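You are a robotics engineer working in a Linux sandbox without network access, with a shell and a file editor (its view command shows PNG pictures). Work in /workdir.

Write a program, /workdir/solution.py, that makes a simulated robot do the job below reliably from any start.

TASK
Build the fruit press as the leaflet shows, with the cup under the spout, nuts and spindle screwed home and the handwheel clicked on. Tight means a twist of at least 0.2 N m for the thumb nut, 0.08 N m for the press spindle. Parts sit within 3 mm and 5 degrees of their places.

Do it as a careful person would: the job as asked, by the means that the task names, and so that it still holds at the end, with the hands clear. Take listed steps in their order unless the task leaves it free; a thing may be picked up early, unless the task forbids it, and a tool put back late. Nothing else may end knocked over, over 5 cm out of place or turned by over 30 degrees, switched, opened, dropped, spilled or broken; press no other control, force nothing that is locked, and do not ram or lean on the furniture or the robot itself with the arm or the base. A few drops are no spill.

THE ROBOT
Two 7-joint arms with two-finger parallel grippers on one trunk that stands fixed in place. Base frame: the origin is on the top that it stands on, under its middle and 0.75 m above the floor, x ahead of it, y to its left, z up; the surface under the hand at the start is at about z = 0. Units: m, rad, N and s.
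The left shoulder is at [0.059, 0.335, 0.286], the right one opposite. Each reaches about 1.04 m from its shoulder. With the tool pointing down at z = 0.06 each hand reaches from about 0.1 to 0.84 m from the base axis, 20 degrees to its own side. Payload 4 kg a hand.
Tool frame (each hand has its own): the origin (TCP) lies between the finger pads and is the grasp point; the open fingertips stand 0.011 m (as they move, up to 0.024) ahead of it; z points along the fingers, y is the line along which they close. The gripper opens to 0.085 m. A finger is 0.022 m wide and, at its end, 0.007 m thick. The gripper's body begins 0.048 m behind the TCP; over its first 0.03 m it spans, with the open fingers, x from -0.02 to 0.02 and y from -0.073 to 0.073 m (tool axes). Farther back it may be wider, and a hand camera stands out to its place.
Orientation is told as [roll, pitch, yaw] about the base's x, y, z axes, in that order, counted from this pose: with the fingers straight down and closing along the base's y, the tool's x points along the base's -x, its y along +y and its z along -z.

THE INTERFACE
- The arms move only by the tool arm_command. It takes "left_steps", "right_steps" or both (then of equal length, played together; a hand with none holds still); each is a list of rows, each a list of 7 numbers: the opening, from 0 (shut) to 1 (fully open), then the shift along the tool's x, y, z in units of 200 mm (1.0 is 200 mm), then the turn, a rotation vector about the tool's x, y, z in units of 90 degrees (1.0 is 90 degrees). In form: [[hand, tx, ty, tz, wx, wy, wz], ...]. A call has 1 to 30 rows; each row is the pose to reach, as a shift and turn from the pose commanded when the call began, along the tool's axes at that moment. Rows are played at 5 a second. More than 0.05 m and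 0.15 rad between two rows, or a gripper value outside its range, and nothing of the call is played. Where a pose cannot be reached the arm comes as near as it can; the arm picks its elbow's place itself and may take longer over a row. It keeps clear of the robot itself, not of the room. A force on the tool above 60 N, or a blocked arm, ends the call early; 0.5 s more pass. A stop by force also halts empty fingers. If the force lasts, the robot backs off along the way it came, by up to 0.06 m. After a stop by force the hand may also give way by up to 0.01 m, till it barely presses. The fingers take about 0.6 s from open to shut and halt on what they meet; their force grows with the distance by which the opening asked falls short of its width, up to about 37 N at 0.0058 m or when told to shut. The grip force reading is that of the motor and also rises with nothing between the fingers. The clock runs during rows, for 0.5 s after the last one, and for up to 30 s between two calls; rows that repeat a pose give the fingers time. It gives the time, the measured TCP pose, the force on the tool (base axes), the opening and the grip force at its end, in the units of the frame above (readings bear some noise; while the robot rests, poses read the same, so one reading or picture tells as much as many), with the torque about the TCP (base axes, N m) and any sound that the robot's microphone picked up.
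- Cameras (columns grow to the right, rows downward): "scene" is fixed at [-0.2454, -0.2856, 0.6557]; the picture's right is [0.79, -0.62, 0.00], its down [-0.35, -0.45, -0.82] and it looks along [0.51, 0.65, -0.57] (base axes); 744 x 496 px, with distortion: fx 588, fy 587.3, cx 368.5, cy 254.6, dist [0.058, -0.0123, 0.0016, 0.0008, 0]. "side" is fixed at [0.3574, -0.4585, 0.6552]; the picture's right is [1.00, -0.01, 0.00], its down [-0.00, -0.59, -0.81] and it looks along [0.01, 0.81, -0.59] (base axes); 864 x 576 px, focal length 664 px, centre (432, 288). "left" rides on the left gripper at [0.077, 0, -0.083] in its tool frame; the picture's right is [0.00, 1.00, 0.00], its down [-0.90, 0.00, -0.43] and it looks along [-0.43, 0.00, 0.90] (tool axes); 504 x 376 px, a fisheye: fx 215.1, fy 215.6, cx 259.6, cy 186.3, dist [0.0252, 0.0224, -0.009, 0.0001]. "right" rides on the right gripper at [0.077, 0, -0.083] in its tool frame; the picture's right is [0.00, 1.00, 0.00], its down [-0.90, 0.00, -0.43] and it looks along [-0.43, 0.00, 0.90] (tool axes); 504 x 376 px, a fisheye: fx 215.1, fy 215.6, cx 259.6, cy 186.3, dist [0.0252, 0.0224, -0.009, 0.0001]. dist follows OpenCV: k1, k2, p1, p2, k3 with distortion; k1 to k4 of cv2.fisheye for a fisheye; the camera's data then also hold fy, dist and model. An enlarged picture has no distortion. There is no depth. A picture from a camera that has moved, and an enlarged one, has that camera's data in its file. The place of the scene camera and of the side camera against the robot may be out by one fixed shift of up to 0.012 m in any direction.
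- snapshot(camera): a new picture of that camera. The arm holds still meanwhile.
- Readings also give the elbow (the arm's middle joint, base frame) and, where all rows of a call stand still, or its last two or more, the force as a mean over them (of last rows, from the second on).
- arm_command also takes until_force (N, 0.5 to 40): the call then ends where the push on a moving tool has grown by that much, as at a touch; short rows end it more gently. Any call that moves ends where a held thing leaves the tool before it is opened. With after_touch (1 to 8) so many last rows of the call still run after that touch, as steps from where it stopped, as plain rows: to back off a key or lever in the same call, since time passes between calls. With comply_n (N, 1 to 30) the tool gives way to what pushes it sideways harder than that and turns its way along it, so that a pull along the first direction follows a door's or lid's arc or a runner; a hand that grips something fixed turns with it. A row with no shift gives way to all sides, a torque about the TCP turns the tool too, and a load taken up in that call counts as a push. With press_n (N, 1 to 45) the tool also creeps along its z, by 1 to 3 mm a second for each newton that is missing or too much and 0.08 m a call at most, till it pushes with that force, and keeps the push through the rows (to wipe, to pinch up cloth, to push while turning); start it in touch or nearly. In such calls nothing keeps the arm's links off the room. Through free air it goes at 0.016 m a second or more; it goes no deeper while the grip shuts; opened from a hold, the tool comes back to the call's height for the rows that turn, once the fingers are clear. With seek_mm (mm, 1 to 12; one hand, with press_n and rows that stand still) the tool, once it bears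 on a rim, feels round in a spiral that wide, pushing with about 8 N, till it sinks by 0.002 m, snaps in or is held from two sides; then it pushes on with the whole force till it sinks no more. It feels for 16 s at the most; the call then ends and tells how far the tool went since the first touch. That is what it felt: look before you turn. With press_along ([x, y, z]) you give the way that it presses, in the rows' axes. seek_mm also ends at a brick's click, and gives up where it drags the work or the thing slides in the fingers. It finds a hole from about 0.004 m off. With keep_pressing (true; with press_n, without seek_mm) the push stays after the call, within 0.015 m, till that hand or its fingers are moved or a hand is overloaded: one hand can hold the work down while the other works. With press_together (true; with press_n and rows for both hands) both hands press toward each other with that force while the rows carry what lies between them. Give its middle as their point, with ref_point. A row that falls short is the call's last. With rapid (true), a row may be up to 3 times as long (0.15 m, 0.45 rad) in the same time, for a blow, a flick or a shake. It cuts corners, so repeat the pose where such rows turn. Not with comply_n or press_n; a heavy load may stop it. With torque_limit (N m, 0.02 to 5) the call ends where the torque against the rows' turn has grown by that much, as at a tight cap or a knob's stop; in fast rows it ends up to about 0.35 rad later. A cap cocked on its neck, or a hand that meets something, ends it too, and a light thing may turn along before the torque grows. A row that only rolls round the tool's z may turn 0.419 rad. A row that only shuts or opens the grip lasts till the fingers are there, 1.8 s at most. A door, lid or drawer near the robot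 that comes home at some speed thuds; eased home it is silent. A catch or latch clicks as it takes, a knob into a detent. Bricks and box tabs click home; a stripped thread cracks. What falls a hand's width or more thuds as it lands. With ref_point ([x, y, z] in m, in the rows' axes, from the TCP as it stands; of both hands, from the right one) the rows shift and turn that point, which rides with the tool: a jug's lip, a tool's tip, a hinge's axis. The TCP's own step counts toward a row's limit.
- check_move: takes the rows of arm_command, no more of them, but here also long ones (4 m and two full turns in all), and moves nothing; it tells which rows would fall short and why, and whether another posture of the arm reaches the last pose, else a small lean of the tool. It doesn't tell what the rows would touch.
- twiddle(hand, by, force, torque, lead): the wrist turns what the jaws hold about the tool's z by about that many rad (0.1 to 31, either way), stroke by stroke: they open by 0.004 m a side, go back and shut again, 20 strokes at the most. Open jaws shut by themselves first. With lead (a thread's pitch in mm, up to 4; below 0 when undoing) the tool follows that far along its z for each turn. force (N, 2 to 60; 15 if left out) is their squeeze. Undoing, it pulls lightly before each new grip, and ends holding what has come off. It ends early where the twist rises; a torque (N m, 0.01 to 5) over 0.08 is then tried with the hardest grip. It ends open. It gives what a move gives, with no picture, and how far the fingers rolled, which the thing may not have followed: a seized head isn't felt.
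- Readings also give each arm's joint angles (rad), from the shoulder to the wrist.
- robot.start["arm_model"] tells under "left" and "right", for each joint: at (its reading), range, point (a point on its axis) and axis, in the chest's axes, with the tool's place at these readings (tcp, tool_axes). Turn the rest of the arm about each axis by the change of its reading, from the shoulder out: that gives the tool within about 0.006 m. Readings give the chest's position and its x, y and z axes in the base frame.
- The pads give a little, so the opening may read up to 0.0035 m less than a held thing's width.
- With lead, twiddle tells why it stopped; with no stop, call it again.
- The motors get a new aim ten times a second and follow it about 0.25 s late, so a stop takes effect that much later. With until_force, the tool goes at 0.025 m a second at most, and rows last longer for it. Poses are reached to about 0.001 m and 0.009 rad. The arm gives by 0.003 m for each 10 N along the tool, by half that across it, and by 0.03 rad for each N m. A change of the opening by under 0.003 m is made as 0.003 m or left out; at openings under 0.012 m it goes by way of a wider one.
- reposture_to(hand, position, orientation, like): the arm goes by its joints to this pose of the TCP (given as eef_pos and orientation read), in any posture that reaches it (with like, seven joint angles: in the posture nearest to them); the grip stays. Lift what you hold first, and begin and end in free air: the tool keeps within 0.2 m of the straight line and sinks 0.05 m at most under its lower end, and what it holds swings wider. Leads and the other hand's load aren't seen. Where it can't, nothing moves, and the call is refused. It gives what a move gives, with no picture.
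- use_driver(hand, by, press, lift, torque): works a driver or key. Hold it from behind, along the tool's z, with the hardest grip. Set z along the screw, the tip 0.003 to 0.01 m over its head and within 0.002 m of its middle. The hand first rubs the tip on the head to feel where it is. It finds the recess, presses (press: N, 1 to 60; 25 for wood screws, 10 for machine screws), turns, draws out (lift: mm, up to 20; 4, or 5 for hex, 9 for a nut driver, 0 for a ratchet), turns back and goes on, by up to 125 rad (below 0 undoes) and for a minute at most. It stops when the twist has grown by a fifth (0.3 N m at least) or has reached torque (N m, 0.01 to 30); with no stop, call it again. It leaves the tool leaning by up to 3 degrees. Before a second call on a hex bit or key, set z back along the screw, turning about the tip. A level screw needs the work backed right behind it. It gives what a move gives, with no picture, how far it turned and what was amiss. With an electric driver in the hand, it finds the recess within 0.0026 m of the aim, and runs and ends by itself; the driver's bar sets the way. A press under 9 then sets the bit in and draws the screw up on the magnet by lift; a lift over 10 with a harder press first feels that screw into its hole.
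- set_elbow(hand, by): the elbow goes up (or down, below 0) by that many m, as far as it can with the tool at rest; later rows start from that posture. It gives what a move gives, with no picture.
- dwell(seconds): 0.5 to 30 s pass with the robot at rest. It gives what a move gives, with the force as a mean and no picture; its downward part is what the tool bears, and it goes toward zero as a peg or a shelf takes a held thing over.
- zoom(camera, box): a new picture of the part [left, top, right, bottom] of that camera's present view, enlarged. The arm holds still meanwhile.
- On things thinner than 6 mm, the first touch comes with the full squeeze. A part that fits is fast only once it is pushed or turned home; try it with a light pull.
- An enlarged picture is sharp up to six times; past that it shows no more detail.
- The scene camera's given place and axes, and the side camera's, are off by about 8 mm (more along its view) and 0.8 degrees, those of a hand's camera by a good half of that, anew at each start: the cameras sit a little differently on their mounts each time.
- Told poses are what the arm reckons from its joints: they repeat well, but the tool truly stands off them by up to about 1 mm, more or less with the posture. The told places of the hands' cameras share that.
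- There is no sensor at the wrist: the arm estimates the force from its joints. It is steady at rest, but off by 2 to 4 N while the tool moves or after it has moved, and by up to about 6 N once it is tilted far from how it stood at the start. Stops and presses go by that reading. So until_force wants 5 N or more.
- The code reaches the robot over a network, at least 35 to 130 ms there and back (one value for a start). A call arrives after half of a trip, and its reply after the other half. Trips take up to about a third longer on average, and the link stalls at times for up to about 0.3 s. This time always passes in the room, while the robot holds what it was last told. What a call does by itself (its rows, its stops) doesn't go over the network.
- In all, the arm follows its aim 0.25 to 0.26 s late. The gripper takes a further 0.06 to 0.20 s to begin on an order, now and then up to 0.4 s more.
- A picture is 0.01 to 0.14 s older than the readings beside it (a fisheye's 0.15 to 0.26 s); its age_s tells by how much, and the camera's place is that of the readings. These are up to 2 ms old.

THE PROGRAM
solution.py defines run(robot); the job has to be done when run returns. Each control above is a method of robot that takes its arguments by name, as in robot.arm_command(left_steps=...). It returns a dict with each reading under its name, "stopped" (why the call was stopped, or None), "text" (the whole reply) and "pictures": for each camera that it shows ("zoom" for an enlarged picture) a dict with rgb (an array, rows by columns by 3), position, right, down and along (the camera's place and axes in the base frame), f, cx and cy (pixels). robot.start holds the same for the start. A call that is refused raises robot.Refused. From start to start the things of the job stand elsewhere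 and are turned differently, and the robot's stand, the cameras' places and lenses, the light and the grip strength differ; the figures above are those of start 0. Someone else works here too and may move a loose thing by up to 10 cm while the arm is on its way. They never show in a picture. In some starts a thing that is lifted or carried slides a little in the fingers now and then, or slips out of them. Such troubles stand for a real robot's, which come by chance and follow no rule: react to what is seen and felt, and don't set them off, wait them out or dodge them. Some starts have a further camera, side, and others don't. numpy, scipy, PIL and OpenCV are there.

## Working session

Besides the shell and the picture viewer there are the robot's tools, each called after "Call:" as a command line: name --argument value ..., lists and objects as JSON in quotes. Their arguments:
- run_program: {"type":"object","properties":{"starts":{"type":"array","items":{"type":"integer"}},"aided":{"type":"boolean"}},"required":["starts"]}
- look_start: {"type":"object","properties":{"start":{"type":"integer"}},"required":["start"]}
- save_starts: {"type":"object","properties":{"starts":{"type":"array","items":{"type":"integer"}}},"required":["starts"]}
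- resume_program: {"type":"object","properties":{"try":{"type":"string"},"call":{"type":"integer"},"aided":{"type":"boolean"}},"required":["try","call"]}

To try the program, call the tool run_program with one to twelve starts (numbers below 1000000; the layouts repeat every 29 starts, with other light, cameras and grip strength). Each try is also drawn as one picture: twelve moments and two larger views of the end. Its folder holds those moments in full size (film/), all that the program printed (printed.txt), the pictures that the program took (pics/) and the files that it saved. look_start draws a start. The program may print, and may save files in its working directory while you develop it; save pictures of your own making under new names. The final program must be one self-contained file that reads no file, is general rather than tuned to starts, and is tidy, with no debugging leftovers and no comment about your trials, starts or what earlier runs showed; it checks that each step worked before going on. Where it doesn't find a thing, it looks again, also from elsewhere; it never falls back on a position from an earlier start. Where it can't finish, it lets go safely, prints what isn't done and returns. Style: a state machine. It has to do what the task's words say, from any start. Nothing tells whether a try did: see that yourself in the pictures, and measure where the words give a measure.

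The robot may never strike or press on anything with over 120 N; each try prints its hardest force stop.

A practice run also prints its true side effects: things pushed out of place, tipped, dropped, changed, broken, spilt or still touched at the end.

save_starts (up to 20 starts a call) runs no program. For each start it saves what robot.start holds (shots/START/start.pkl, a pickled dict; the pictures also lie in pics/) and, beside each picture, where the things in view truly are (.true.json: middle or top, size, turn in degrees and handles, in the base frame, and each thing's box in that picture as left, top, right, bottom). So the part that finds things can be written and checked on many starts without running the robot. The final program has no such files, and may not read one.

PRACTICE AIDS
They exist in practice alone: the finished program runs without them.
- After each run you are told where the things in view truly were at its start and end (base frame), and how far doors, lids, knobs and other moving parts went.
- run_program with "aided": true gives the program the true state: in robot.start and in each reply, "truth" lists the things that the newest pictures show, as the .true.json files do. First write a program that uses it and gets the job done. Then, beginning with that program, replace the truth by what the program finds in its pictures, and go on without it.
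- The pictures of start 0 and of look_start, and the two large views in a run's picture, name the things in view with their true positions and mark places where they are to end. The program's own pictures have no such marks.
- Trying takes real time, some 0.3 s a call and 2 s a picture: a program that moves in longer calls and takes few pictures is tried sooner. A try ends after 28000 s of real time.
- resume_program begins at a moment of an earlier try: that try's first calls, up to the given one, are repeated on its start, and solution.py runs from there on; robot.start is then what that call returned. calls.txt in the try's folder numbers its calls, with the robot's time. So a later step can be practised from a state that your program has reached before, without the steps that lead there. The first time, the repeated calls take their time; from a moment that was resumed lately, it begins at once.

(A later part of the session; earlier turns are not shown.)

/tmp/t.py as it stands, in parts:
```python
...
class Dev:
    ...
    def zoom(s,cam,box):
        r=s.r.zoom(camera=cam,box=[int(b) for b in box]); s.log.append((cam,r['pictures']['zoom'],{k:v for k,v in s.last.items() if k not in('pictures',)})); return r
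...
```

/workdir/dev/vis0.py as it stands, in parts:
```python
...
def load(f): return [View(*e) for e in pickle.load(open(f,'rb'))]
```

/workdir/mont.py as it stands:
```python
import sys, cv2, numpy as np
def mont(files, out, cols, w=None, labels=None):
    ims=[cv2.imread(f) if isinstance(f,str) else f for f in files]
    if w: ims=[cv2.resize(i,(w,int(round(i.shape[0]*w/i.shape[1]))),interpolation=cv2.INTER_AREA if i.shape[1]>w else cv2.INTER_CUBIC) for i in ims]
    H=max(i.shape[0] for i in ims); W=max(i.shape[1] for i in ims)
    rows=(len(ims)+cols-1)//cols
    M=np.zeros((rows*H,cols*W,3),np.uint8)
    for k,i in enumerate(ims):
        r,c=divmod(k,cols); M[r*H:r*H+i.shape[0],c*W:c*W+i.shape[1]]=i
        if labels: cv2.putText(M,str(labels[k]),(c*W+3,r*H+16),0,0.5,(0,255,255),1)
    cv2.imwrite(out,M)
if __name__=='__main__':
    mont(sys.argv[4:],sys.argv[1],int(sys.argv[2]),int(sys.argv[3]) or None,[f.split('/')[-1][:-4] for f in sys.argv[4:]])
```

View /workdir/tmp/m.png

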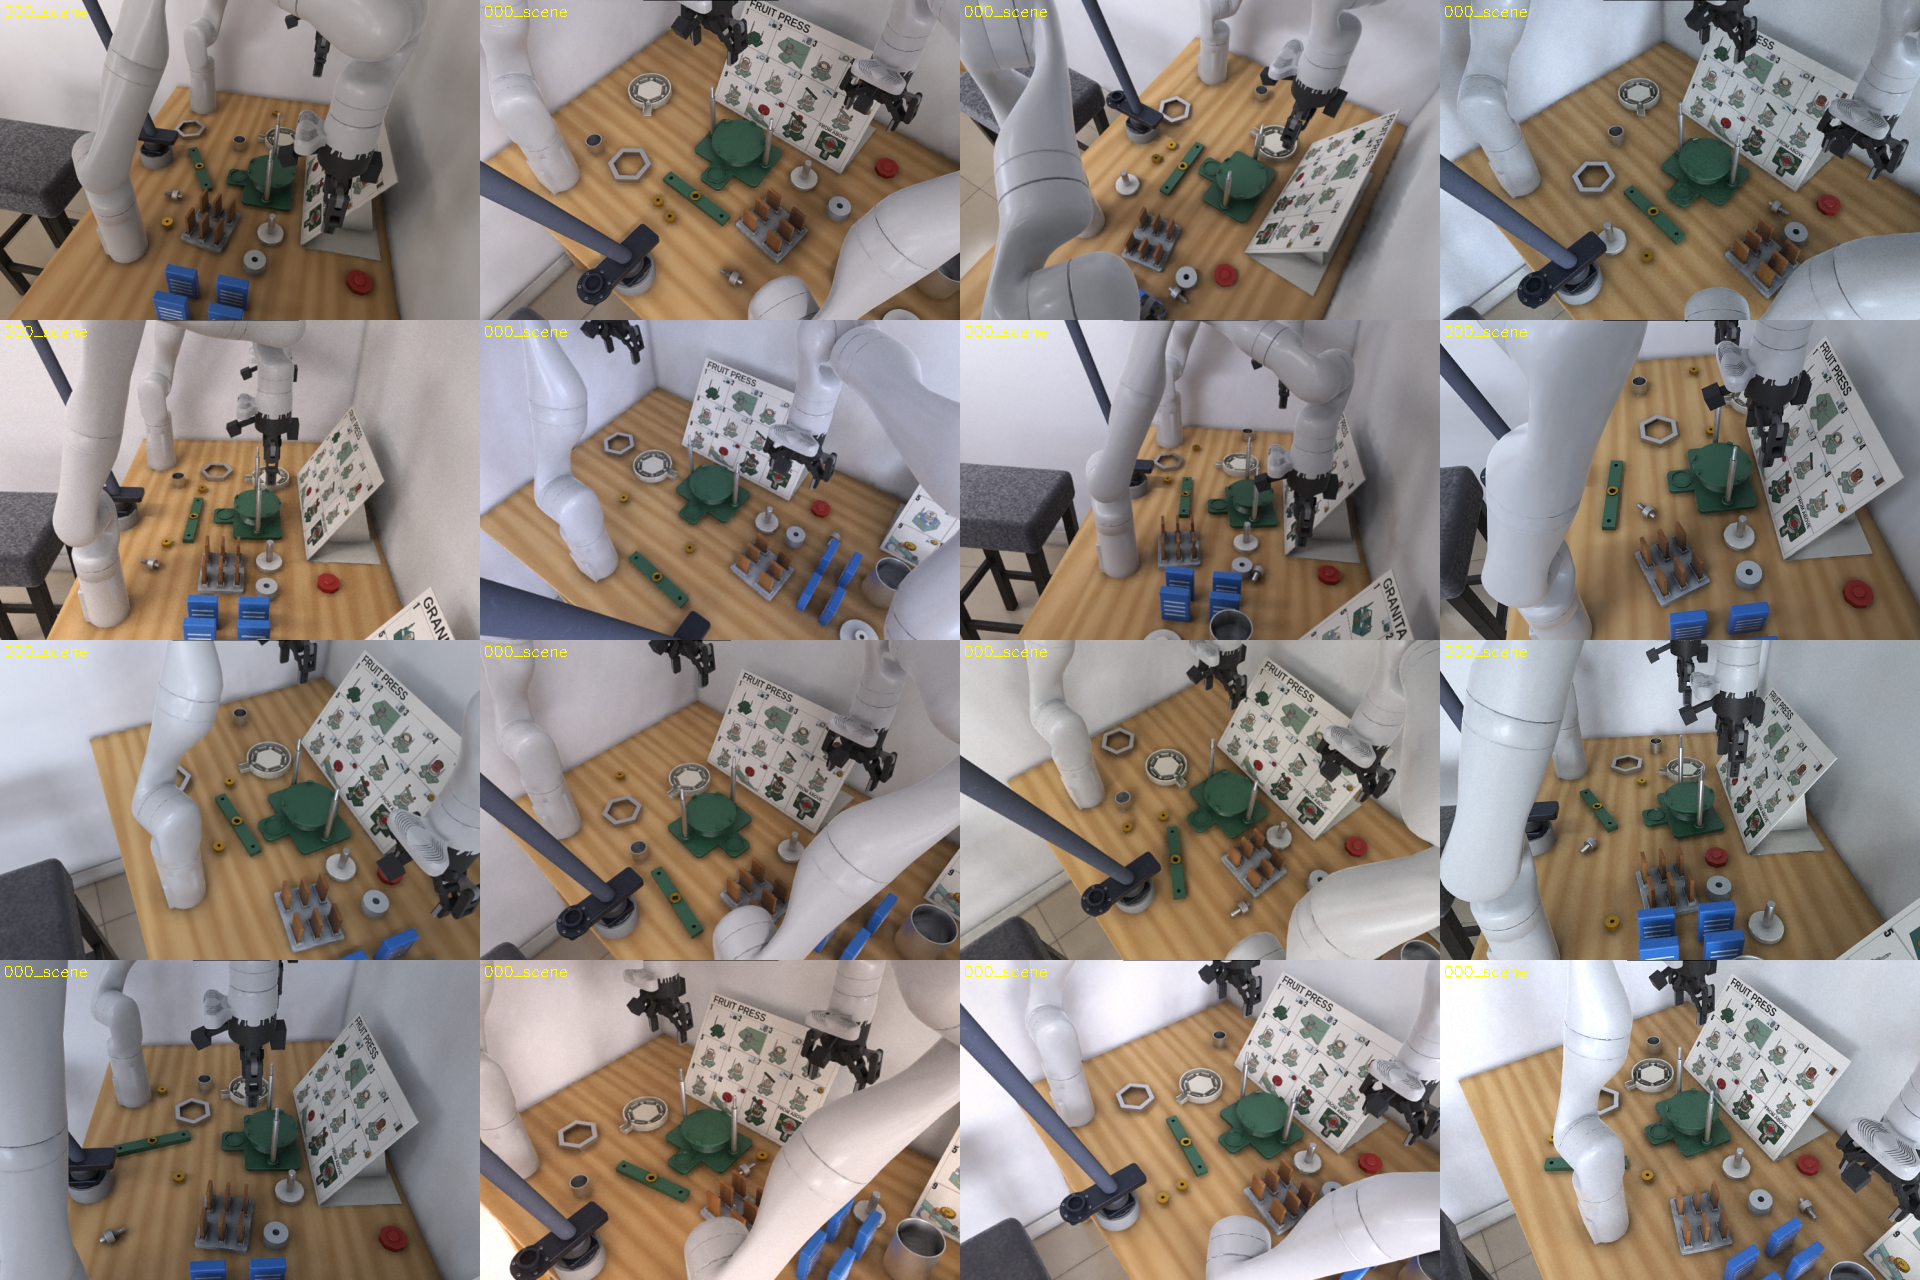

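```bash
mkdir -p /workdir/src && cd /workdir/src && cat > a_geometry.py <<'EOF'
"""Builds the fruit press.

The hand cameras survey the table and find every part by its edges. A state machine then takes the
parts in the leaflet's order: look, grip, carry, fit, check. Lengths are in mm and poses are 4 x 4
matrices in the base frame; angles are in degrees, except for joints and rotation vectors (rad).
"""
import functools
import itertools
from dataclasses import dataclass, field

import cv2
import numpy as np
from scipy import ndimage
from scipy.spatial.transform import Rotation

# ------------------------------------------------------------------------------------- geometry

inv = np.linalg.inv
norm = np.linalg.norm


def frame(position=(0, 0, 0), axes=np.eye(3)):
    pose = np.eye(4)
    pose[:3, :3], pose[:3, 3] = axes, position
    return pose


def shift(x=0.0, y=0.0, z=0.0):
    return frame((x, y, z))


def turn(axis, degrees):
    c, s = np.cos(np.radians(degrees)), np.sin(np.radians(degrees))
    i, j = {"x": (1, 2), "y": (2, 0), "z": (0, 1)}[axis]
    pose = np.eye(4)
    pose[i, i], pose[i, j], pose[j, i], pose[j, j] = c, -s, s, c
    return pose


def flat(x, y, yaw, z=0.0):
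    return shift(x, y, z) @ turn("z", yaw)


def twist(vector):
    """The pose for a shift and a rotation vector."""
    return frame(vector[:3], Rotation.from_rotvec(vector[3:]).as_matrix())


def untwist(pose):
    return np.r_[pose[:3, 3], Rotation.from_matrix(pose[:3, :3]).as_rotvec()]


def apply(pose, points):
    return np.asarray(points) @ pose[:3, :3].T + pose[:3, 3]


def raised(pose, height):
    return shift(z=height) @ pose


def yaw_of(pose):
    return np.degrees(np.arctan2(pose[1, 0], pose[0, 0]))


def angle_between(a, b):
    return np.degrees(np.arctan2(norm(np.cross(a, b)), np.dot(a, b)))


def wrap(angle, period=360.0):
    return (angle + period / 2) % period - period / 2


def polygon(sides, radius, start=0.0):
    angles = np.radians(start) + 2 * np.pi * np.arange(sides) / sides
    return radius * np.c_[np.cos(angles), np.sin(angles)]


def hexagon(apothem):
    return polygon(6, apothem / np.cos(np.pi / 6))


def rectangle(x0, x1, y0, y1):
    return np.array([[x0, y0], [x1, y0], [x1, y1], [x0, y1]], float)


def spun(corners, degrees):
    return np.asarray(corners) @ turn("z", degrees)[:2, :2].T


def distance_to_segment(points, a, b):
    share = np.clip((points - a) @ (b - a) / ((b - a) @ (b - a)), 0, 1)
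    return norm(points - a - share[..., None] * (b - a), axis=-1)


EOF
cat > /workdir/build.py <<'EOF'
import glob,sys
src=''.join(open(f).read() for f in sorted(glob.glob('/workdir/src/*.py')))
open('/workdir/core.py','w').write(src)
extra=''.join('\n'+open(f).read() for f in sys.argv[1:])
open('/workdir/solution.py','w').write(src.rstrip('\n')+'\n'+extra)
print(len(src.splitlines()),'lines')
EOF
cd /workdir && python3 mont.py tmp/m.png 4 480 runs/008_start5/pics/0{07,11,14,18,22,25,29,32}_zoom.png
```

```text
(no output)
```

View /workdir/tmp/m.png

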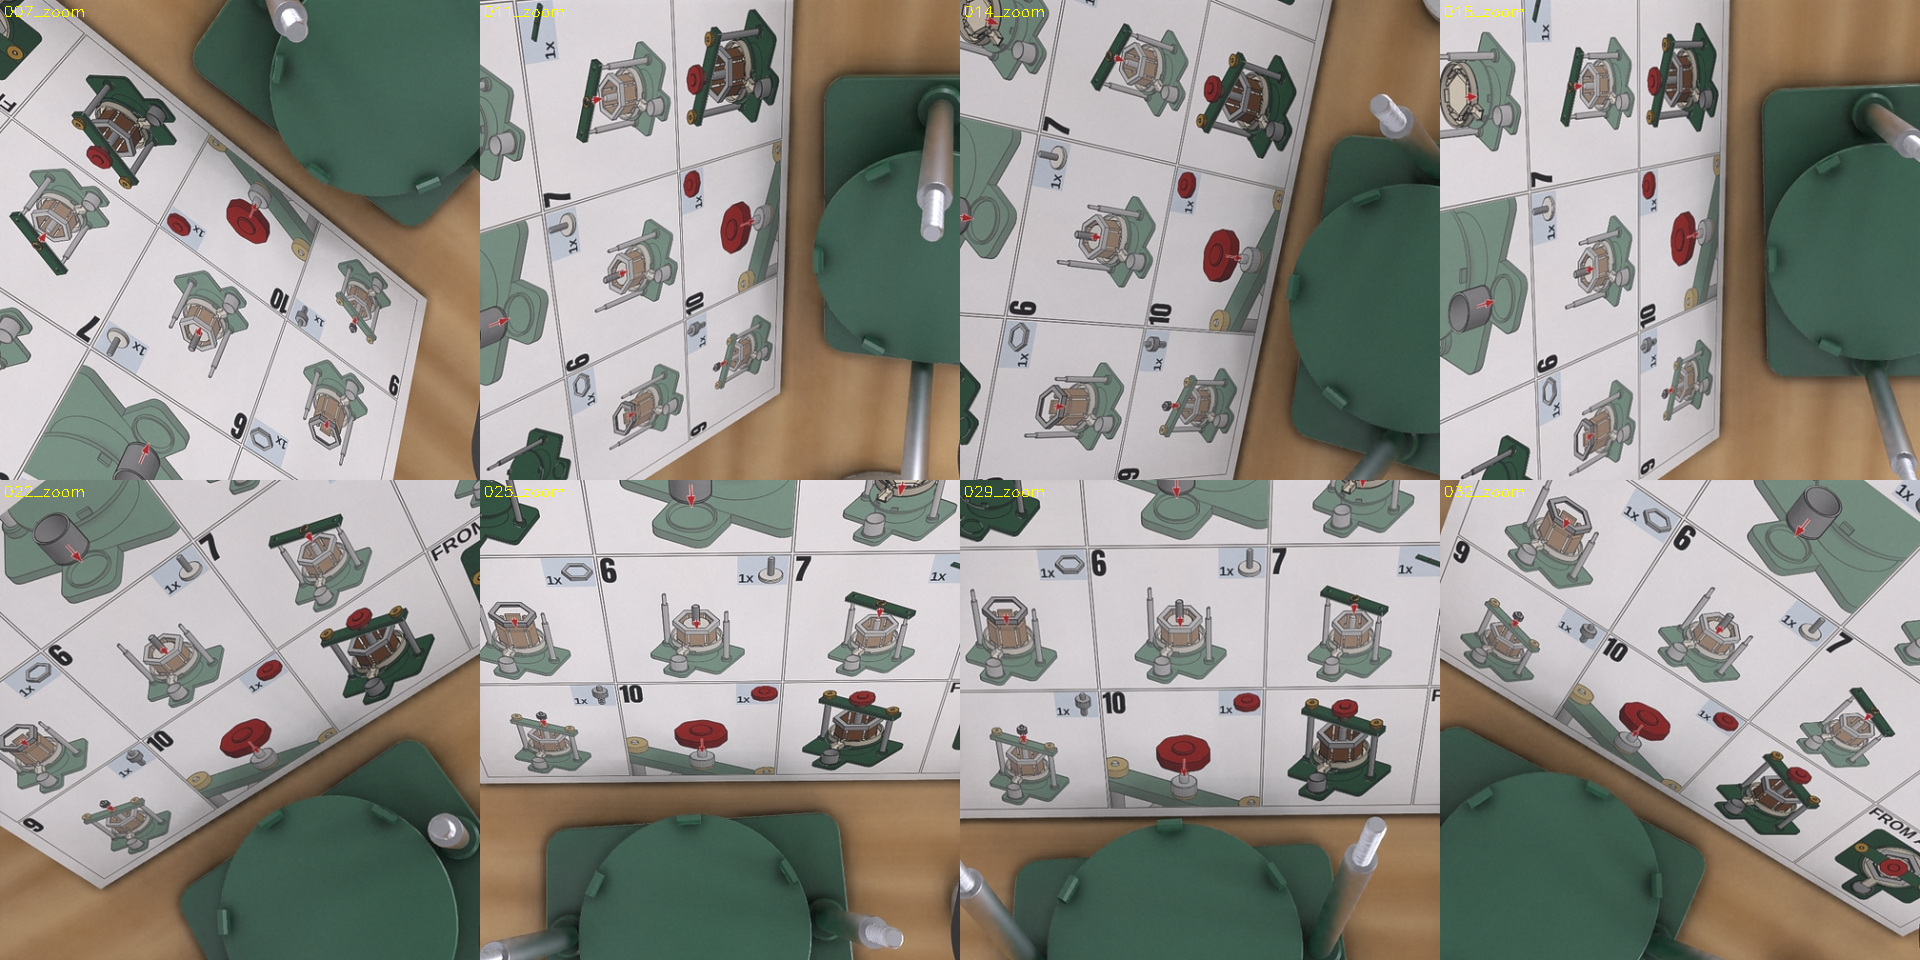

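```bash
cd /workdir/src && cat > b_shapes.py <<'EOF'
# --------------------------------------------------------------------------------------- shapes


class Shape:
    """A thing's sharp edges, round sides and convex solids, in its own frame."""

    SPACING = 3.0

    def __init__(self):
        self.edges = np.empty((0, 6))
        self.rounds = []
        self.solids = []

    def line(self, a, b):
        a, b = np.array(a, float), np.array(b, float)
        count = int(np.clip(norm(b - a) / self.SPACING, 2, 30))
        share = np.arange(1, count + 1)[:, None] / (count + 1)
        along = np.tile((b - a) / norm(b - a), (count, 1))
        self.edges = np.r_[self.edges, np.c_[a + share * (b - a), along]]
        return self

    def path(self, corners, z):
        for a, b in zip(corners, corners[1:]):
            self.line((*a, z), (*b, z))
        return self

    def outline(self, corners, z):
        return self.path([*corners, corners[0]], z)

    def ring(self, radius, z, at=(0, 0), span=(0, 360)):
        count = int(np.clip(np.radians(span[1] - span[0]) * radius / self.SPACING, 24, 90))
        angles = np.radians(np.interp(np.arange(count) + 0.5, (0, count), span))
        c, s = np.cos(angles), np.sin(angles)
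        self.edges = np.r_[self.edges, np.c_[at[0] + radius * c, at[1] + radius * s, z + 0 * c, -s, c, 0 * c]]
        return self

    def prism(self, corners, z0, z1):
        corners = np.array(corners, float)
        normals = (np.roll(corners, -1, 0) - corners)[:, ::-1] * (1, -1)
        normals /= norm(normals, axis=1)[:, None] * np.sign((normals * (corners - corners.mean(0))).sum())
        planes = np.r_[np.c_[normals, 0 * normals[:, 0], (normals * corners).sum(1)], [[0, 0, 1, z1], [0, 0, -1, -z0]]]
        vertices = np.array([(*corner, z) for z in (z0, z1) for corner in corners])
        self.solids.append((vertices, planes))
        return self

    def block(self, corners, z0, z1):
        """A prism with the edges of both its faces."""
        return self.prism(corners, z0, z1).outline(corners, z0).outline(corners, z1)

    def sides(self, radius, z0, z1, at=(0, 0)):
        self.rounds.append((radius, z0, z1, np.array(at, float)))
        return self

    def rod(self, radius, z0, z1, at=(0, 0)):
        return self.sides(radius, z0, z1, at).prism(polygon(24, radius) + at, z0, z1)

    def wall(self, inner, outer, z0, z1):
        """The solid between two outlines with equally many corners."""
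        for k in range(len(inner)):
            self.prism([inner[k - 1], outer[k - 1], outer[k], inner[k]], z0, z1)
        return self

    def points(self, eye):
        """Edge points with their directions, the outlines of round sides as seen from the eye included."""
        found = [self.edges]
        for radius, z0, z1, at in self.rounds:
            count = int(np.clip((z1 - z0) / 2, 4, 14))
            towards = eye[:2] - at
            spread = np.arccos(min(radius / (norm(towards) + 1e-6), 1))
            for angle in np.arctan2(towards[1], towards[0]) + np.array([-spread, spread]):
                rows = np.tile([*(at + radius * np.array([np.cos(angle), np.sin(angle)])), 0, 0, 0, 1.0], (count, 1))
                rows[:, 2] = np.linspace(z0, z1, count + 2)[1:-1]
                found.append(rows)
        found = np.concatenate(found)
        return found[:, :3], found[:, 3:]

    def hides(self, points, eye, margin):
        """Which points a solid, grown by the margin, hides from the eye."""
        hidden = np.zeros(len(points), bool)
        for _, planes in self.solids:
            outside = points @ planes[:, :3].T - planes[:, 3] - margin
            rate = (eye - points) @ planes[:, :3].T
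            crossing = -outside / np.where(abs(rate) < 1e-9, 1e-9, rate)
            hidden |= np.where(rate < 0, crossing, 0).max(1).clip(0) < np.where(rate >= 0, crossing, 1).min(1)
        return hidden

    @functools.cached_property
    def vertices(self):
        return np.concatenate([vertices for vertices, _ in self.solids])

    @functools.cached_property
    def centre(self):
        return (self.vertices.min(0) + self.vertices.max(0)) / 2

    @functools.cached_property
    def radius(self):
        return norm(self.vertices - self.centre, axis=1).max()


POST_Y, POST_TOP, STUD_TOP, PLATFORM, SEAT_X = 83.0, 167.0, 201.0, 58.0, 96.0
STAVE_RADIUS, STAVE_LENGTH = 39.5, 70.0
RACK_SLOTS = [shift(x, y, 12) for x in (-36, 36) for y in (-40, 0, 40)]


def stand_shape():
    """x points from the platform's middle to the cup's seat."""
    shape = Shape().prism(rectangle(-69, 69, -99, 99), 0, 11).prism(rectangle(0, 129, -32, 32), 0, 11)
    for z in (2, 10):
        shape.path([(-70, -88), (-70, 88)], z).path([(130, -21), (130, 21)], z)
        for side in (1, -1):
            for a, b in (((-58, 100), (58, 100)), ((70, 88), (70, 36)), ((73, 33), (118, 33))):
                shape.path(np.array([a, b]) * (1, side), z)
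    for at in ((0, POST_Y), (0, -POST_Y)):
        shape.rod(7, 30, POST_TOP, at).ring(7, POST_TOP, at).rod(4, POST_TOP, STUD_TOP - 1, at).ring(3.1, STUD_TOP, at)
    shape.ring(69.5, PLATFORM).prism(polygon(36, 69.5), 50, PLATFORM)
    return shape.ring(25, 15, (SEAT_X, 0)).ring(22.4, 15, (SEAT_X, 0))


def cup_shape():
    shape = Shape().ring(21, 38.6).ring(18.7, 38.6).ring(21, 0).sides(21, 0, 38.6)
    return shape.prism(polygon(24, 21), 0, 38.6)


def pan_shape():
    """x points along the spout."""
    shape = Shape().ring(62, 23, span=(14, 346)).ring(58.5, 23, span=(14, 346)).ring(62, 0, span=(20, 340))
    shape.outline(hexagon(33.6), 16).prism(hexagon(33.6), 0, 16).prism(polygon(24, 62), 0, 4)
    for k in range(6):
        shape.path(spun([(48.2, -12), (48.2, 12)], 30 + 60 * k), 18)
        shape.outline(spun([(39, 0), (48.6, -6), (48.6, 6)], 60 * k), 16)
    for k in range(1, 24):
        shape.prism(spun(rectangle(58.5, 61.4, -8.2, 8.2), 15 * k), 0, 23)
    for side in (1, -1):
        shape.path([(64, 11.8 * side), (86, 11.8 * side), (86, 9 * side), (64, 9 * side)], 13.7)
    return shape.prism(rectangle(58, 86, -11.8, 11.8), 0, 13.7)


def stave_shape():
    corners = rectangle(-18, 18, -4, 4)
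    shape = Shape().block(corners, 0, STAVE_LENGTH)
    for corner in corners:
        shape.line((*corner, 0), (*corner, STAVE_LENGTH))
    return shape


def hoop_shape():
    """x points to a corner."""
    shape = Shape().outline(hexagon(48.5), 16).outline(hexagon(36.5), 16).outline(hexagon(48.5), 0)
    return shape.wall(hexagon(36.5), hexagon(48.5), 0, 16)


def plunger_shape():
    return Shape().ring(34, 12).ring(34, 2).rod(34, 0, 12).rod(9, 14, 77).ring(7.8, 78)


def yoke_shape():
    shape = Shape().block(rectangle(-99, 99, -15, 15), 0, 16).ring(13, 20).ring(6.75, 20).rod(13, 16, 20)
    return shape.ring(4.7, 16, (POST_Y, 0)).ring(4.7, 16, (-POST_Y, 0))


def collar_shape(outer, inner, height):
    return Shape().ring(outer, height).ring(inner, height).ring(outer, 0).rod(outer, 0, height)


def spindle_shape():
    """From the tip up: thread, head and the handwheel's pin."""
    shape = Shape().rod(5.3, 1.5, 26).rod(14, 26, 41).rod(5, 41, 53)
    return shape.ring(3.8, 0).ring(14, 26).ring(14, 41).ring(3.7, 54)


def wheel_shape():
    return Shape().ring(27.3, 14).ring(27.3, 0).ring(12, 16).prism(polygon(24, 27.3), 0, 14).prism(polygon(12, 11), 14, 18)


def rack_shape():
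    return Shape().block(rectangle(-66, 66, -56, 56), 0, 12)


def fingertip(gap):
    """How far the fingertips stand ahead of the TCP."""
    return np.sqrt(58.0**2 - (gap / 2 - 6) ** 2) - 34


@functools.lru_cache(maxsize=None)
def gripper_shape(gap):
    """The hand in the tool frame; its edges are those of the light strip on each finger pad."""
    shape, tip, half = Shape(), fingertip(gap), gap / 2
    for side in (1, -1):
        for start, end, width, outer in ((0, 6, 11, 8), (6, 28, 11, 13), (28, 38, 12, 20), (38, 50, 16, 32), (50, 66, 20, 48)):
            shape.prism(rectangle(-width, width, half, min(half + outer, 75)) * (1, side), tip - end, tip - start)
        for y in (half + 1.6, half + 6.65):
            shape.line((11, side * y, tip - 36.6), (11, side * y, tip - 2.6))
        for z in (tip - 36.6, tip - 2.6):
            shape.line((11, side * (half + 1.6), z), (11, side * (half + 6.65), z))
    knuckles = min(half + 64, 75)
    shape.prism(rectangle(-20, 20, -knuckles, knuckles), -93, -48).prism(polygon(12, 44), -170, -80)
    shape.prism(rectangle(-56, -30, -18, 18), -118, -80).prism(rectangle(30, 80, -46, 46), -170, -135)
    return shape


CAMERA_BODY = Shape().prism(rectangle(66, 102, -16, 16), -114, -79).prism(rectangle(38, 70, -16, 16), -130, -100)


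EOF
cat > c_vision.py <<'EOF'
# --------------------------------------------------------------------------------------- vision

CAMERA_MOUNT = frame((76.8, 0, -82.5), [[0, -0.90268, -0.43031], [1, 0, 0], [0, -0.43031, 0.90268]])


@dataclass
class Lens:
    """A hand camera: its fisheye's data and how far it sits off its told mount."""

    data: dict
    error: np.ndarray = field(default_factory=lambda: np.zeros(6))

    @property
    def mount(self):
        return CAMERA_MOUNT @ twist(self.error)

    def box_around(self, ray, half_angle):
        """The square of the fisheye picture that spans an angle (rad) to each side of a ray."""
        data = self.data
        off_axis = np.arctan2(norm(ray[:2]), ray[2])
        bent = off_axis * (1 + np.dot(data["dist"][:4], off_axis ** np.array([2, 4, 6, 8])))
        middle = np.array([data["cx"], data["cy"]]) + data["f"] * bent * ray[:2] / (norm(ray[:2]) + 1e-9)
        size = np.array(data["rgb"].shape[1::-1])
        half = np.clip(data["f"] * half_angle, size[0] / 12, size[1] / 2)
        middle = np.clip(middle, half, size - half)
        return [int(round(value)) for value in (*(middle - half), *(middle + half))]


class View:
    """An enlarged picture of a hand camera, with the pose and opening that the hand had."""

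    def __init__(self, picture, lens, tcp, gap):
        left, _, right = np.linalg.svd(np.array([picture["right"], picture["down"], picture["along"]]).T)
        self.tool = frame(tcp, left @ right @ CAMERA_MOUNT[:3, :3].T)
        self.lens, self.gap = lens, gap
        self.rgb = np.asarray(picture["rgb"], np.uint8)
        self.focal, self.middle = picture["f"], np.array([picture["cx"], picture["cy"]])

    @property
    def camera(self):
        return self.tool @ self.lens.mount

    @property
    def gripper(self):
        return gripper_shape(round(self.gap, 1)), self.tool

    def pixels(self, seen):
        """Pixels of points given in the camera's frame."""
        return self.middle + self.focal * seen[..., :2] / np.maximum(seen[..., 2:], 1e-3)

    def project(self, points):
        return self.pixels(apply(inv(self.camera), points))

    def inside(self, pixels, border=4):
        return ((pixels >= border) & (pixels < np.array(self.rgb.shape[1::-1]) - 1 - border)).all(-1)

    def blurred(self, sigma):
        """The picture on a root scale, where dark edges count as much as bright ones."""
        return cv2.GaussianBlur(16 * np.sqrt(self.rgb.astype(np.float32) + 8), (0, 0), sigma)

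    def nearest_edges(self, pixels, normals, reach):
        """Offset (px) and contrast of the best edge within reach along each normal."""
        step = max(0.5, reach / 12)
        image = self.blurred(max(0.8, step))
        offsets = step * np.arange(-np.ceil(reach / step) - 2, np.ceil(reach / step) + 2.5)
        profile = 0
        for aside in (-3 * step, 0, 3 * step):
            starts = pixels + aside * normals[:, ::-1] * (1, -1)
            grid = (starts[:, None] + offsets[:, None] * normals[:, None]).astype(np.float32)
            profile = profile + cv2.remap(image, grid, None, cv2.INTER_CUBIC, borderMode=cv2.BORDER_REPLICATE) / 3
        slope = norm(profile[:, 2:] - profile[:, :-2], axis=2)
        before, here, after, offsets = slope[:, :-2], slope[:, 1:-1], slope[:, 2:], offsets[2:-2]
        merit = np.where((here > before) & (here >= after), np.sqrt(here) * np.exp(-((offsets / reach) ** 2)), 0)
        best = np.arange(len(pixels)), merit.argmax(1)
        a, b, c = before[best], here[best], after[best]
        return offsets[best[1]] + step * 0.5 * (a - c) / np.minimum(a - 2 * b + c, -1e-6), np.where(merit[best] > 0, b, 0)


class Matches:
    """The edge points of a shape that one view shows, each paired with an edge of the picture."""

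    FAINTEST = 2.5

    def __init__(self, view, shape, pose, reach, others=()):
        self.view, camera = view, view.camera
        eye = apply(inv(pose), camera[:3, 3])
        points, along = shape.points(eye)
        to_camera = inv(camera) @ pose
        seen = apply(to_camera, points)
        shown = (seen[:, 2] > 10) & view.inside(view.pixels(seen))
        shown[shown] = ~shape.hides(points[shown], eye, -0.5)
        for other, place in others:
            if shown.any():
                local = apply(inv(place) @ pose, points[shown])
                shown[shown] = ~other.hides(local, apply(inv(place), camera[:3, 3]), 0.5)
        self.points, pixels = points[shown], view.pixels(seen[shown])
        tangents = view.pixels(apply(to_camera, self.points + 0.1 * along[shown])) - pixels
        self.normals = tangents[:, ::-1] * (1, -1) / (norm(tangents, axis=1)[:, None] + 1e-12)
        self.scale = view.focal / np.median(seen[shown, 2]) if shown.any() else 1.0
        self.reach = max(reach * self.scale, 1.5)
        offsets, contrast = view.nearest_edges(pixels, self.normals, self.reach) if shown.any() else np.zeros((2, 0))
        self.targets = pixels + offsets[:, None] * self.normals
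        self.weights = np.where(contrast > self.FAINTEST, np.minimum(contrast / 12, 1), 0)

    def linearise(self, pose):
        """Misses (mm), their weights, and their slopes by a twist of the thing and of the camera."""
        to_camera = inv(self.view.camera) @ pose
        seen = apply(to_camera, self.points)
        misses = ((self.view.pixels(seen) - self.targets) * self.normals).sum(1)
        weights = self.weights / (1 + (misses / max(self.reach / 4, 0.5)) ** 2)
        slope = np.c_[self.normals, -(self.normals * seen[:, :2]).sum(1) / seen[:, 2]] * self.view.focal / seen[:, 2:] / self.scale
        local = slope @ to_camera[:3, :3]
        return misses / self.scale, weights, np.c_[local, np.cross(self.points, local)], -np.c_[slope, np.cross(seen, slope)]

    def agreeing(self, pose):
        """For each point, whether the picture has an edge right on it."""
        return (self.weights > 0) & (abs(self.linearise(pose)[0]) < max(0.4, 0.9 / self.scale))


def fit(shape, pose, views, doubt, reaches, others=(), axes=np.eye(4)):
    """Moves a shape onto the edges of the views; returns its pose and the share of its edges that are there.

    doubt is how far the pose may be off (3 in mm, 3 in degrees), along the axes given in the thing's frame.
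    """
    stiffness = 1 / np.r_[doubt[:3], np.radians(doubt[3:])] ** 2
    turned, lever = axes[:3, :3], np.cross(np.eye(3), axes[:3, 3])
    to_own = np.block([[turned, lever @ turned], [np.zeros((3, 3)), turned]])
    first, moved, matches = pose, np.zeros(6), []
    for reach in reaches:
        matches = [Matches(view, shape, pose, reach, [*others, view.gripper]) for view in views]
        for _ in range(4):
            system, pull = np.diag(stiffness), stiffness * moved
            for match in matches:
                misses, weights, slopes, _ = match.linearise(pose)
                slopes = slopes @ to_own
                system = system + slopes.T @ (slopes * weights[:, None])
                pull = pull + slopes.T @ (weights * misses)
            moved = moved - np.linalg.solve(system, pull)
            pose = first @ axes @ twist(moved) @ inv(axes)
    agreeing = np.concatenate([match.agreeing(pose) for match in matches])
    return pose, agreeing.sum() / max(len(agreeing), 15)


def calibrate(lens, finger_views, shape, pose, views, reaches):
    """Finds how the camera sits on its mount, from the hand's own fingers and a thing seen from several sides."""
    stiffness = 1 / np.array([5, 5, 8, 0.015, 0.015, 0.015, 50, 50, 1.0, 0.002, 0.002, 0.5]) ** 2
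    first, moved = pose, np.r_[lens.error, np.zeros(6)]
    for reach in reaches:
        fingers = [Matches(view, *view.gripper, min(reach, 2.0)) for view in finger_views]
        matches = [Matches(view, shape, pose, reach, [view.gripper]) for view in views]
        for _ in range(4):
            system, pull = np.diag(stiffness), stiffness * moved
            for match in fingers + matches:
                on_hand = match in fingers
                misses, weights, by_thing, by_camera = match.linearise(match.view.tool if on_hand else pose)
                slopes = np.c_[by_camera, by_thing * (not on_hand)]
                weights = weights * (4 if on_hand else 0.3)
                system = system + slopes.T @ (slopes * weights[:, None])
                pull = pull + slopes.T @ (weights * misses)
            moved = moved - np.linalg.solve(system, pull)
            lens.error, pose = moved[:6], first @ twist(moved[6:])
    return pose


EOF
cat > d_arms.py <<'EOF'
# ----------------------------------------------------------------------------------------- arms

SHOULDERS = {"left": np.array([60, 330, 285.8]), "right": np.array([60, -330, 285.8])}
JOINT_SIGNS = {"left": np.array([-1, 1, 1, 1, 1, 1, 1]), "right": np.array([1, 1, -1, 1, -1, 1, -1])}
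JOINT_LIMITS = np.array([3.054, 2.199, 3.054, 2.531, 3.054, 2.042, 3.054])
UPPER_ARM, FOREARM, WRIST = 420.8, 314.4, 309.5
PARKED = np.array([0, -0.15, 0, 0.7, 0, 1.3, 0])
DOWN = np.diag([-1.0, 1.0, -1.0, 1.0])
FULL_OPENING = 85.0


def pointing(yaw, pitch=0.0):
    """Fingers down, camera opposite the yaw's direction; a positive pitch raises the camera."""
    return turn("z", yaw) @ turn("y", pitch) @ DOWN


def ball_joint(angles):
    return turn("z", angles[0]) @ turn("y", angles[1]) @ turn("z", angles[2])


def ball_angles(axes):
    return np.array([np.arctan2(axes[1, 2], axes[0, 2]), np.arccos(np.clip(axes[2, 2], -1, 1)), np.arctan2(axes[2, 1], -axes[2, 0])])


def forward(side, joints):
    """The elbow's and the wrist's place and the tool's pose."""
    angles = np.degrees(joints * JOINT_SIGNS[side])
    elbow = frame(SHOULDERS[side]) @ ball_joint(angles[:3]) @ shift(z=UPPER_ARM)
    wrist = elbow @ turn("y", angles[3]) @ shift(z=FOREARM)
    return elbow[:3, 3], wrist[:3, 3], wrist @ ball_joint(angles[4:] + (0, 0, 180)) @ shift(z=WRIST)


def posture(side, tool, swivel=0.0):
    """Joints for a tool pose, with the elbow swivelled (degrees) from straight up; None if out of range."""
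    wrist = tool[:3, 3] - WRIST * tool[:3, 2] - SHOULDERS[side]
    length = norm(wrist)
    cosine = (length**2 - UPPER_ARM**2 - FOREARM**2) / (2 * UPPER_ARM * FOREARM)
    if abs(cosine) > 0.97:
        return None
    bend = np.arccos(cosine)
    lean = np.arccos(wrist[2] / length) - np.arctan2(FOREARM * np.sin(bend), UPPER_ARM + FOREARM * cosine)
    bearing = np.arctan2(wrist[1], wrist[0])
    shoulder = np.array([bearing, lean, 0.0])
    upper = ball_joint(np.degrees(shoulder))
    if swivel:
        upper = twist(np.r_[0, 0, 0, np.radians(swivel) * wrist / length]) @ upper
        shoulder = ball_angles(upper)
        if abs(shoulder[2]) > np.pi / 2:
            shoulder = wrap(shoulder * (1, -1, 1) + (np.pi, 0, np.pi), 2 * np.pi)
    hand = ball_angles((upper @ turn("y", np.degrees(bend))).T @ tool @ turn("z", 180))
    joints = np.r_[shoulder, bend, hand] * JOINT_SIGNS[side]
    return joints if (abs(joints) < JOINT_LIMITS - 0.03).all() else None


class Hand:
    """One arm with its gripper and camera."""

    def __init__(self, robot, side):
        self.robot, self.side = robot, side
        self.lens = Lens(robot.start["pictures"][side])
        self.read(robot.start)
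        self.aim, self.opening = self.tool, min(self.gap, FULL_OPENING)

    def read(self, reply):
        def reading(name):
            return np.array(reply[f"{self.side}_{name}"], float)

        axes = Rotation.from_euler("xyz", reading("orientation")).as_matrix()
        self.tool = frame(1000 * reading("eef_pos"), axes) @ DOWN
        self.joints, self.force = reading("joint angles"), reading("force")
        self.gap = 1000 * float(reading("finger_gap"))
        self.reply = reply

    def call(self, control, **arguments):
        """Works a control; afterwards the aim is where the tool is. Returns why it stopped early, if it did."""
        self.read(getattr(self.robot, control)(**arguments))
        self.aim = self.tool
        return self.reply["stopped"]

    def play(self, poses, **options):
        """Plays one row for each pose."""
        steps = [untwist(inv(self.aim) @ pose) / np.repeat([200, np.pi / 2], 3) for pose in poses]
        rows = [[self.opening / FULL_OPENING, *map(float, step)] for step in steps]
        stopped = self.call("arm_command", **{f"{self.side}_steps": rows}, **options)
        if not stopped and "press_n" not in options and "comply_n" not in options:
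            self.aim = poses[-1]
        return stopped

    def move(self, goal, pace=30.0, settle=2, **options):
        """Goes straight to a pose, by about pace mm a row."""
        start, way = self.aim, untwist(inv(self.aim) @ goal)
        count = int(max(norm(way[:3]) / pace, norm(way[3:]) / 0.13)) + 1
        poses = [start @ twist(way * k / count) for k in range(1, count + 1)] + [goal] * settle
        for first in range(0, len(poses), 30):
            stopped = self.play(poses[first:first + 30], **options)
            if stopped:
                return stopped
        return None

    def home_in(self, goal, within=0.35):
        """Moves, and takes up what the joints' friction leaves over."""
        for _ in range(5):
            miss = untwist(inv(self.tool) @ goal)
            if norm(miss[:3]) < within and norm(miss[3:]) < 0.005:
                break
            if self.move(self.aim @ twist(miss)):
                break

    def set_opening(self, opening, rows=3):
        self.opening = float(np.clip(opening, 0, FULL_OPENING))
        return self.play([self.aim] * rows)

    def swing(self, joints):
        """Goes by the joints to a posture."""
        tool = forward(self.side, joints)[2]
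        angles = Rotation.from_matrix((tool @ DOWN)[:3, :3]).as_euler("xyz")
        return self.call("reposture_to", hand=self.side, position=(tool[:3, 3] / 1000).tolist(), orientation=angles.tolist(), like=joints.tolist())

    def look(self, point, radius):
        """An enlarged picture of the ball around a point."""
        ray = apply(inv(self.tool @ self.lens.mount), point)
        box = self.lens.box_around(ray, np.arctan2(radius, norm(ray)))
        return View(self.robot.zoom(camera=self.side, box=box)["pictures"]["zoom"], self.lens, self.tool[:3, 3], self.gap)


EOF
cd /workdir && python3 build.py && cat > dev/t1.py <<'EOF'
import sys,pickle; sys.path.insert(0,'/workdir')
from core import *
from mont import mont
np.set_printoptions(precision=2,suppress=True,linewidth=170)
def draw(v,items,others=(),scale=1,reach=1):
    im=cv2.resize(np.ascontiguousarray(v.rgb[...,::-1]),None,fx=scale,fy=scale,interpolation=cv2.INTER_CUBIC)
    for shape,pose in items:
        oth=[o for o in [*others,*items,v.gripper] if o[1] is not pose]
        m=Matches(v,shape,pose,reach,oth); ok=m.agreeing(pose)
        for u,k in zip(v.project(apply(pose,m.points)),ok): cv2.circle(im,tuple(int(a) for a in np.round(((u+.5)*scale-.5)*16)),14,(0,255,0) if k else (255,0,255),-1,cv2.LINE_AA,4)
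    return im
def show(T): return np.r_[T[:3,3],np.degrees(Rotation.from_matrix(T[:3,:3]).as_euler('xyz'))]
def old(f,L): return [(View(p,L[h],np.array(r[h+'_eef_pos'])*1000,r[h+'_finger_gap']*1000),p.get('tag'),h) for h,p,r in pickle.load(open(f,'rb')) if h in L]
if __name__=='__main__':
  import time
  L={h:Lens({}) for h in('left','right')}
  V=old('/workdir/runs/007_start5/ex3.pkl',L)+old('/workdir/runs/008_start5/ex4.pkl',L)
  S=stand_shape(); ims=[]
  for h in L:
    sv=[v for v,t,s in V if t in('stand',) and s==h]; fv=[v for v,t,s in V if t=='fing' and s==h]
    t=time.time()
    T=calibrate(L[h],[],S,flat(437,73.5,183),sv,(10,8,6,4,3,2,1.5,1)); print(h,len(sv),L[h].error*[1,1,1,1e3,1e3,1e3],show(T),time.time()-t)
    T=calibrate(L[h],fv,S,T,sv,(2,1.5,1,1,0.7)); print(h,len(fv),[round(v.gap) for v in fv],L[h].error*[1,1,1,1e3,1e3,1e3],show(T))
    for v in sv:
        P,sc=fit(S,T,[v],(5,5,5,.1,.1,3),(2,1.5,1,1)); print('  ',show(P)-show(T),round(sc,2))
    ims+=[draw(sv[0],[(S,T)])]+[draw(v,[v.gripper]) for v in fv[:3]]
  mont(ims,'/workdir/tmp/m.png',4)
EOF
python3 dev/t1.py
```

```text
586 lines
left 8 [ 2.98  0.86  7.07 -2.27 -1.03  1.32] [ 438.81   74.18   -0.06    0.02    0.1  -176.64] 1.109743595123291
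left 8 [85, 51, 25, 25, 9, 9, 0, 0] [ 3.28  0.76  7.3  -2.26 -1.87  1.17] [ 438.88   74.16   -0.27    0.04    0.12 -176.64]
   [-0.21 -0.04 -0.32  0.    0.02  0.1 ] 0.72
   [0.04 0.06 0.43 0.02 0.06 0.02] 0.77
   [ 0.37 -0.01  0.31 -0.04  0.04  0.14] 0.76
   [ 0.03  0.22 -0.56 -0.02  0.06  0.03] 0.81
   [ 0.28  0.49  0.89 -0.13  0.05 -0.01] 0.88
   [ 0.28 -0.14  0.33  0.04  0.02 -0.01] 0.75
   [-0.66 -0.22  1.02  0.05  0.02 -0.01] 0.75
   [-0.57 -0.1   0.62  0.11 -0.02 -0.25] 0.76
right 8 [-1.96 -1.06  0.5   1.42 -1.65 12.87] [ 436.3    72.41   -0.25    0.02   -0.08 -177.31] 1.1228880882263184
right 8 [85, 51, 25, 25, 8, 8, 0, 0] [-2.96 -1.83  1.62  0.34  1.13  6.55] [ 436.35   72.68   -1.04    0.03   -0.13 -176.94]
   [ 0.26 -0.46 -0.72  0.13  0.04 -0.12] 0.7
   [-0.33 -0.06  0.13  0.05 -0.01 -0.09] 0.6
   [-0.04 -0.02  0.18  0.08  0.06  0.08] 0.75
   [ 0.11 -0.58 -1.27  0.09  0.01  0.03] 0.71
   [ 0.19  0.03 -0.39 -0.03  0.07  0.05] 0.83
   [ 0.29  0.25  0.47 -0.03  0.01 -0.01] 0.72
   [-0.19 -0.03  0.82  0.   -0.01  0.09] 0.8
   [-1.41  1.26 -0.26 -0.03  0.02  0.17] 0.55
```

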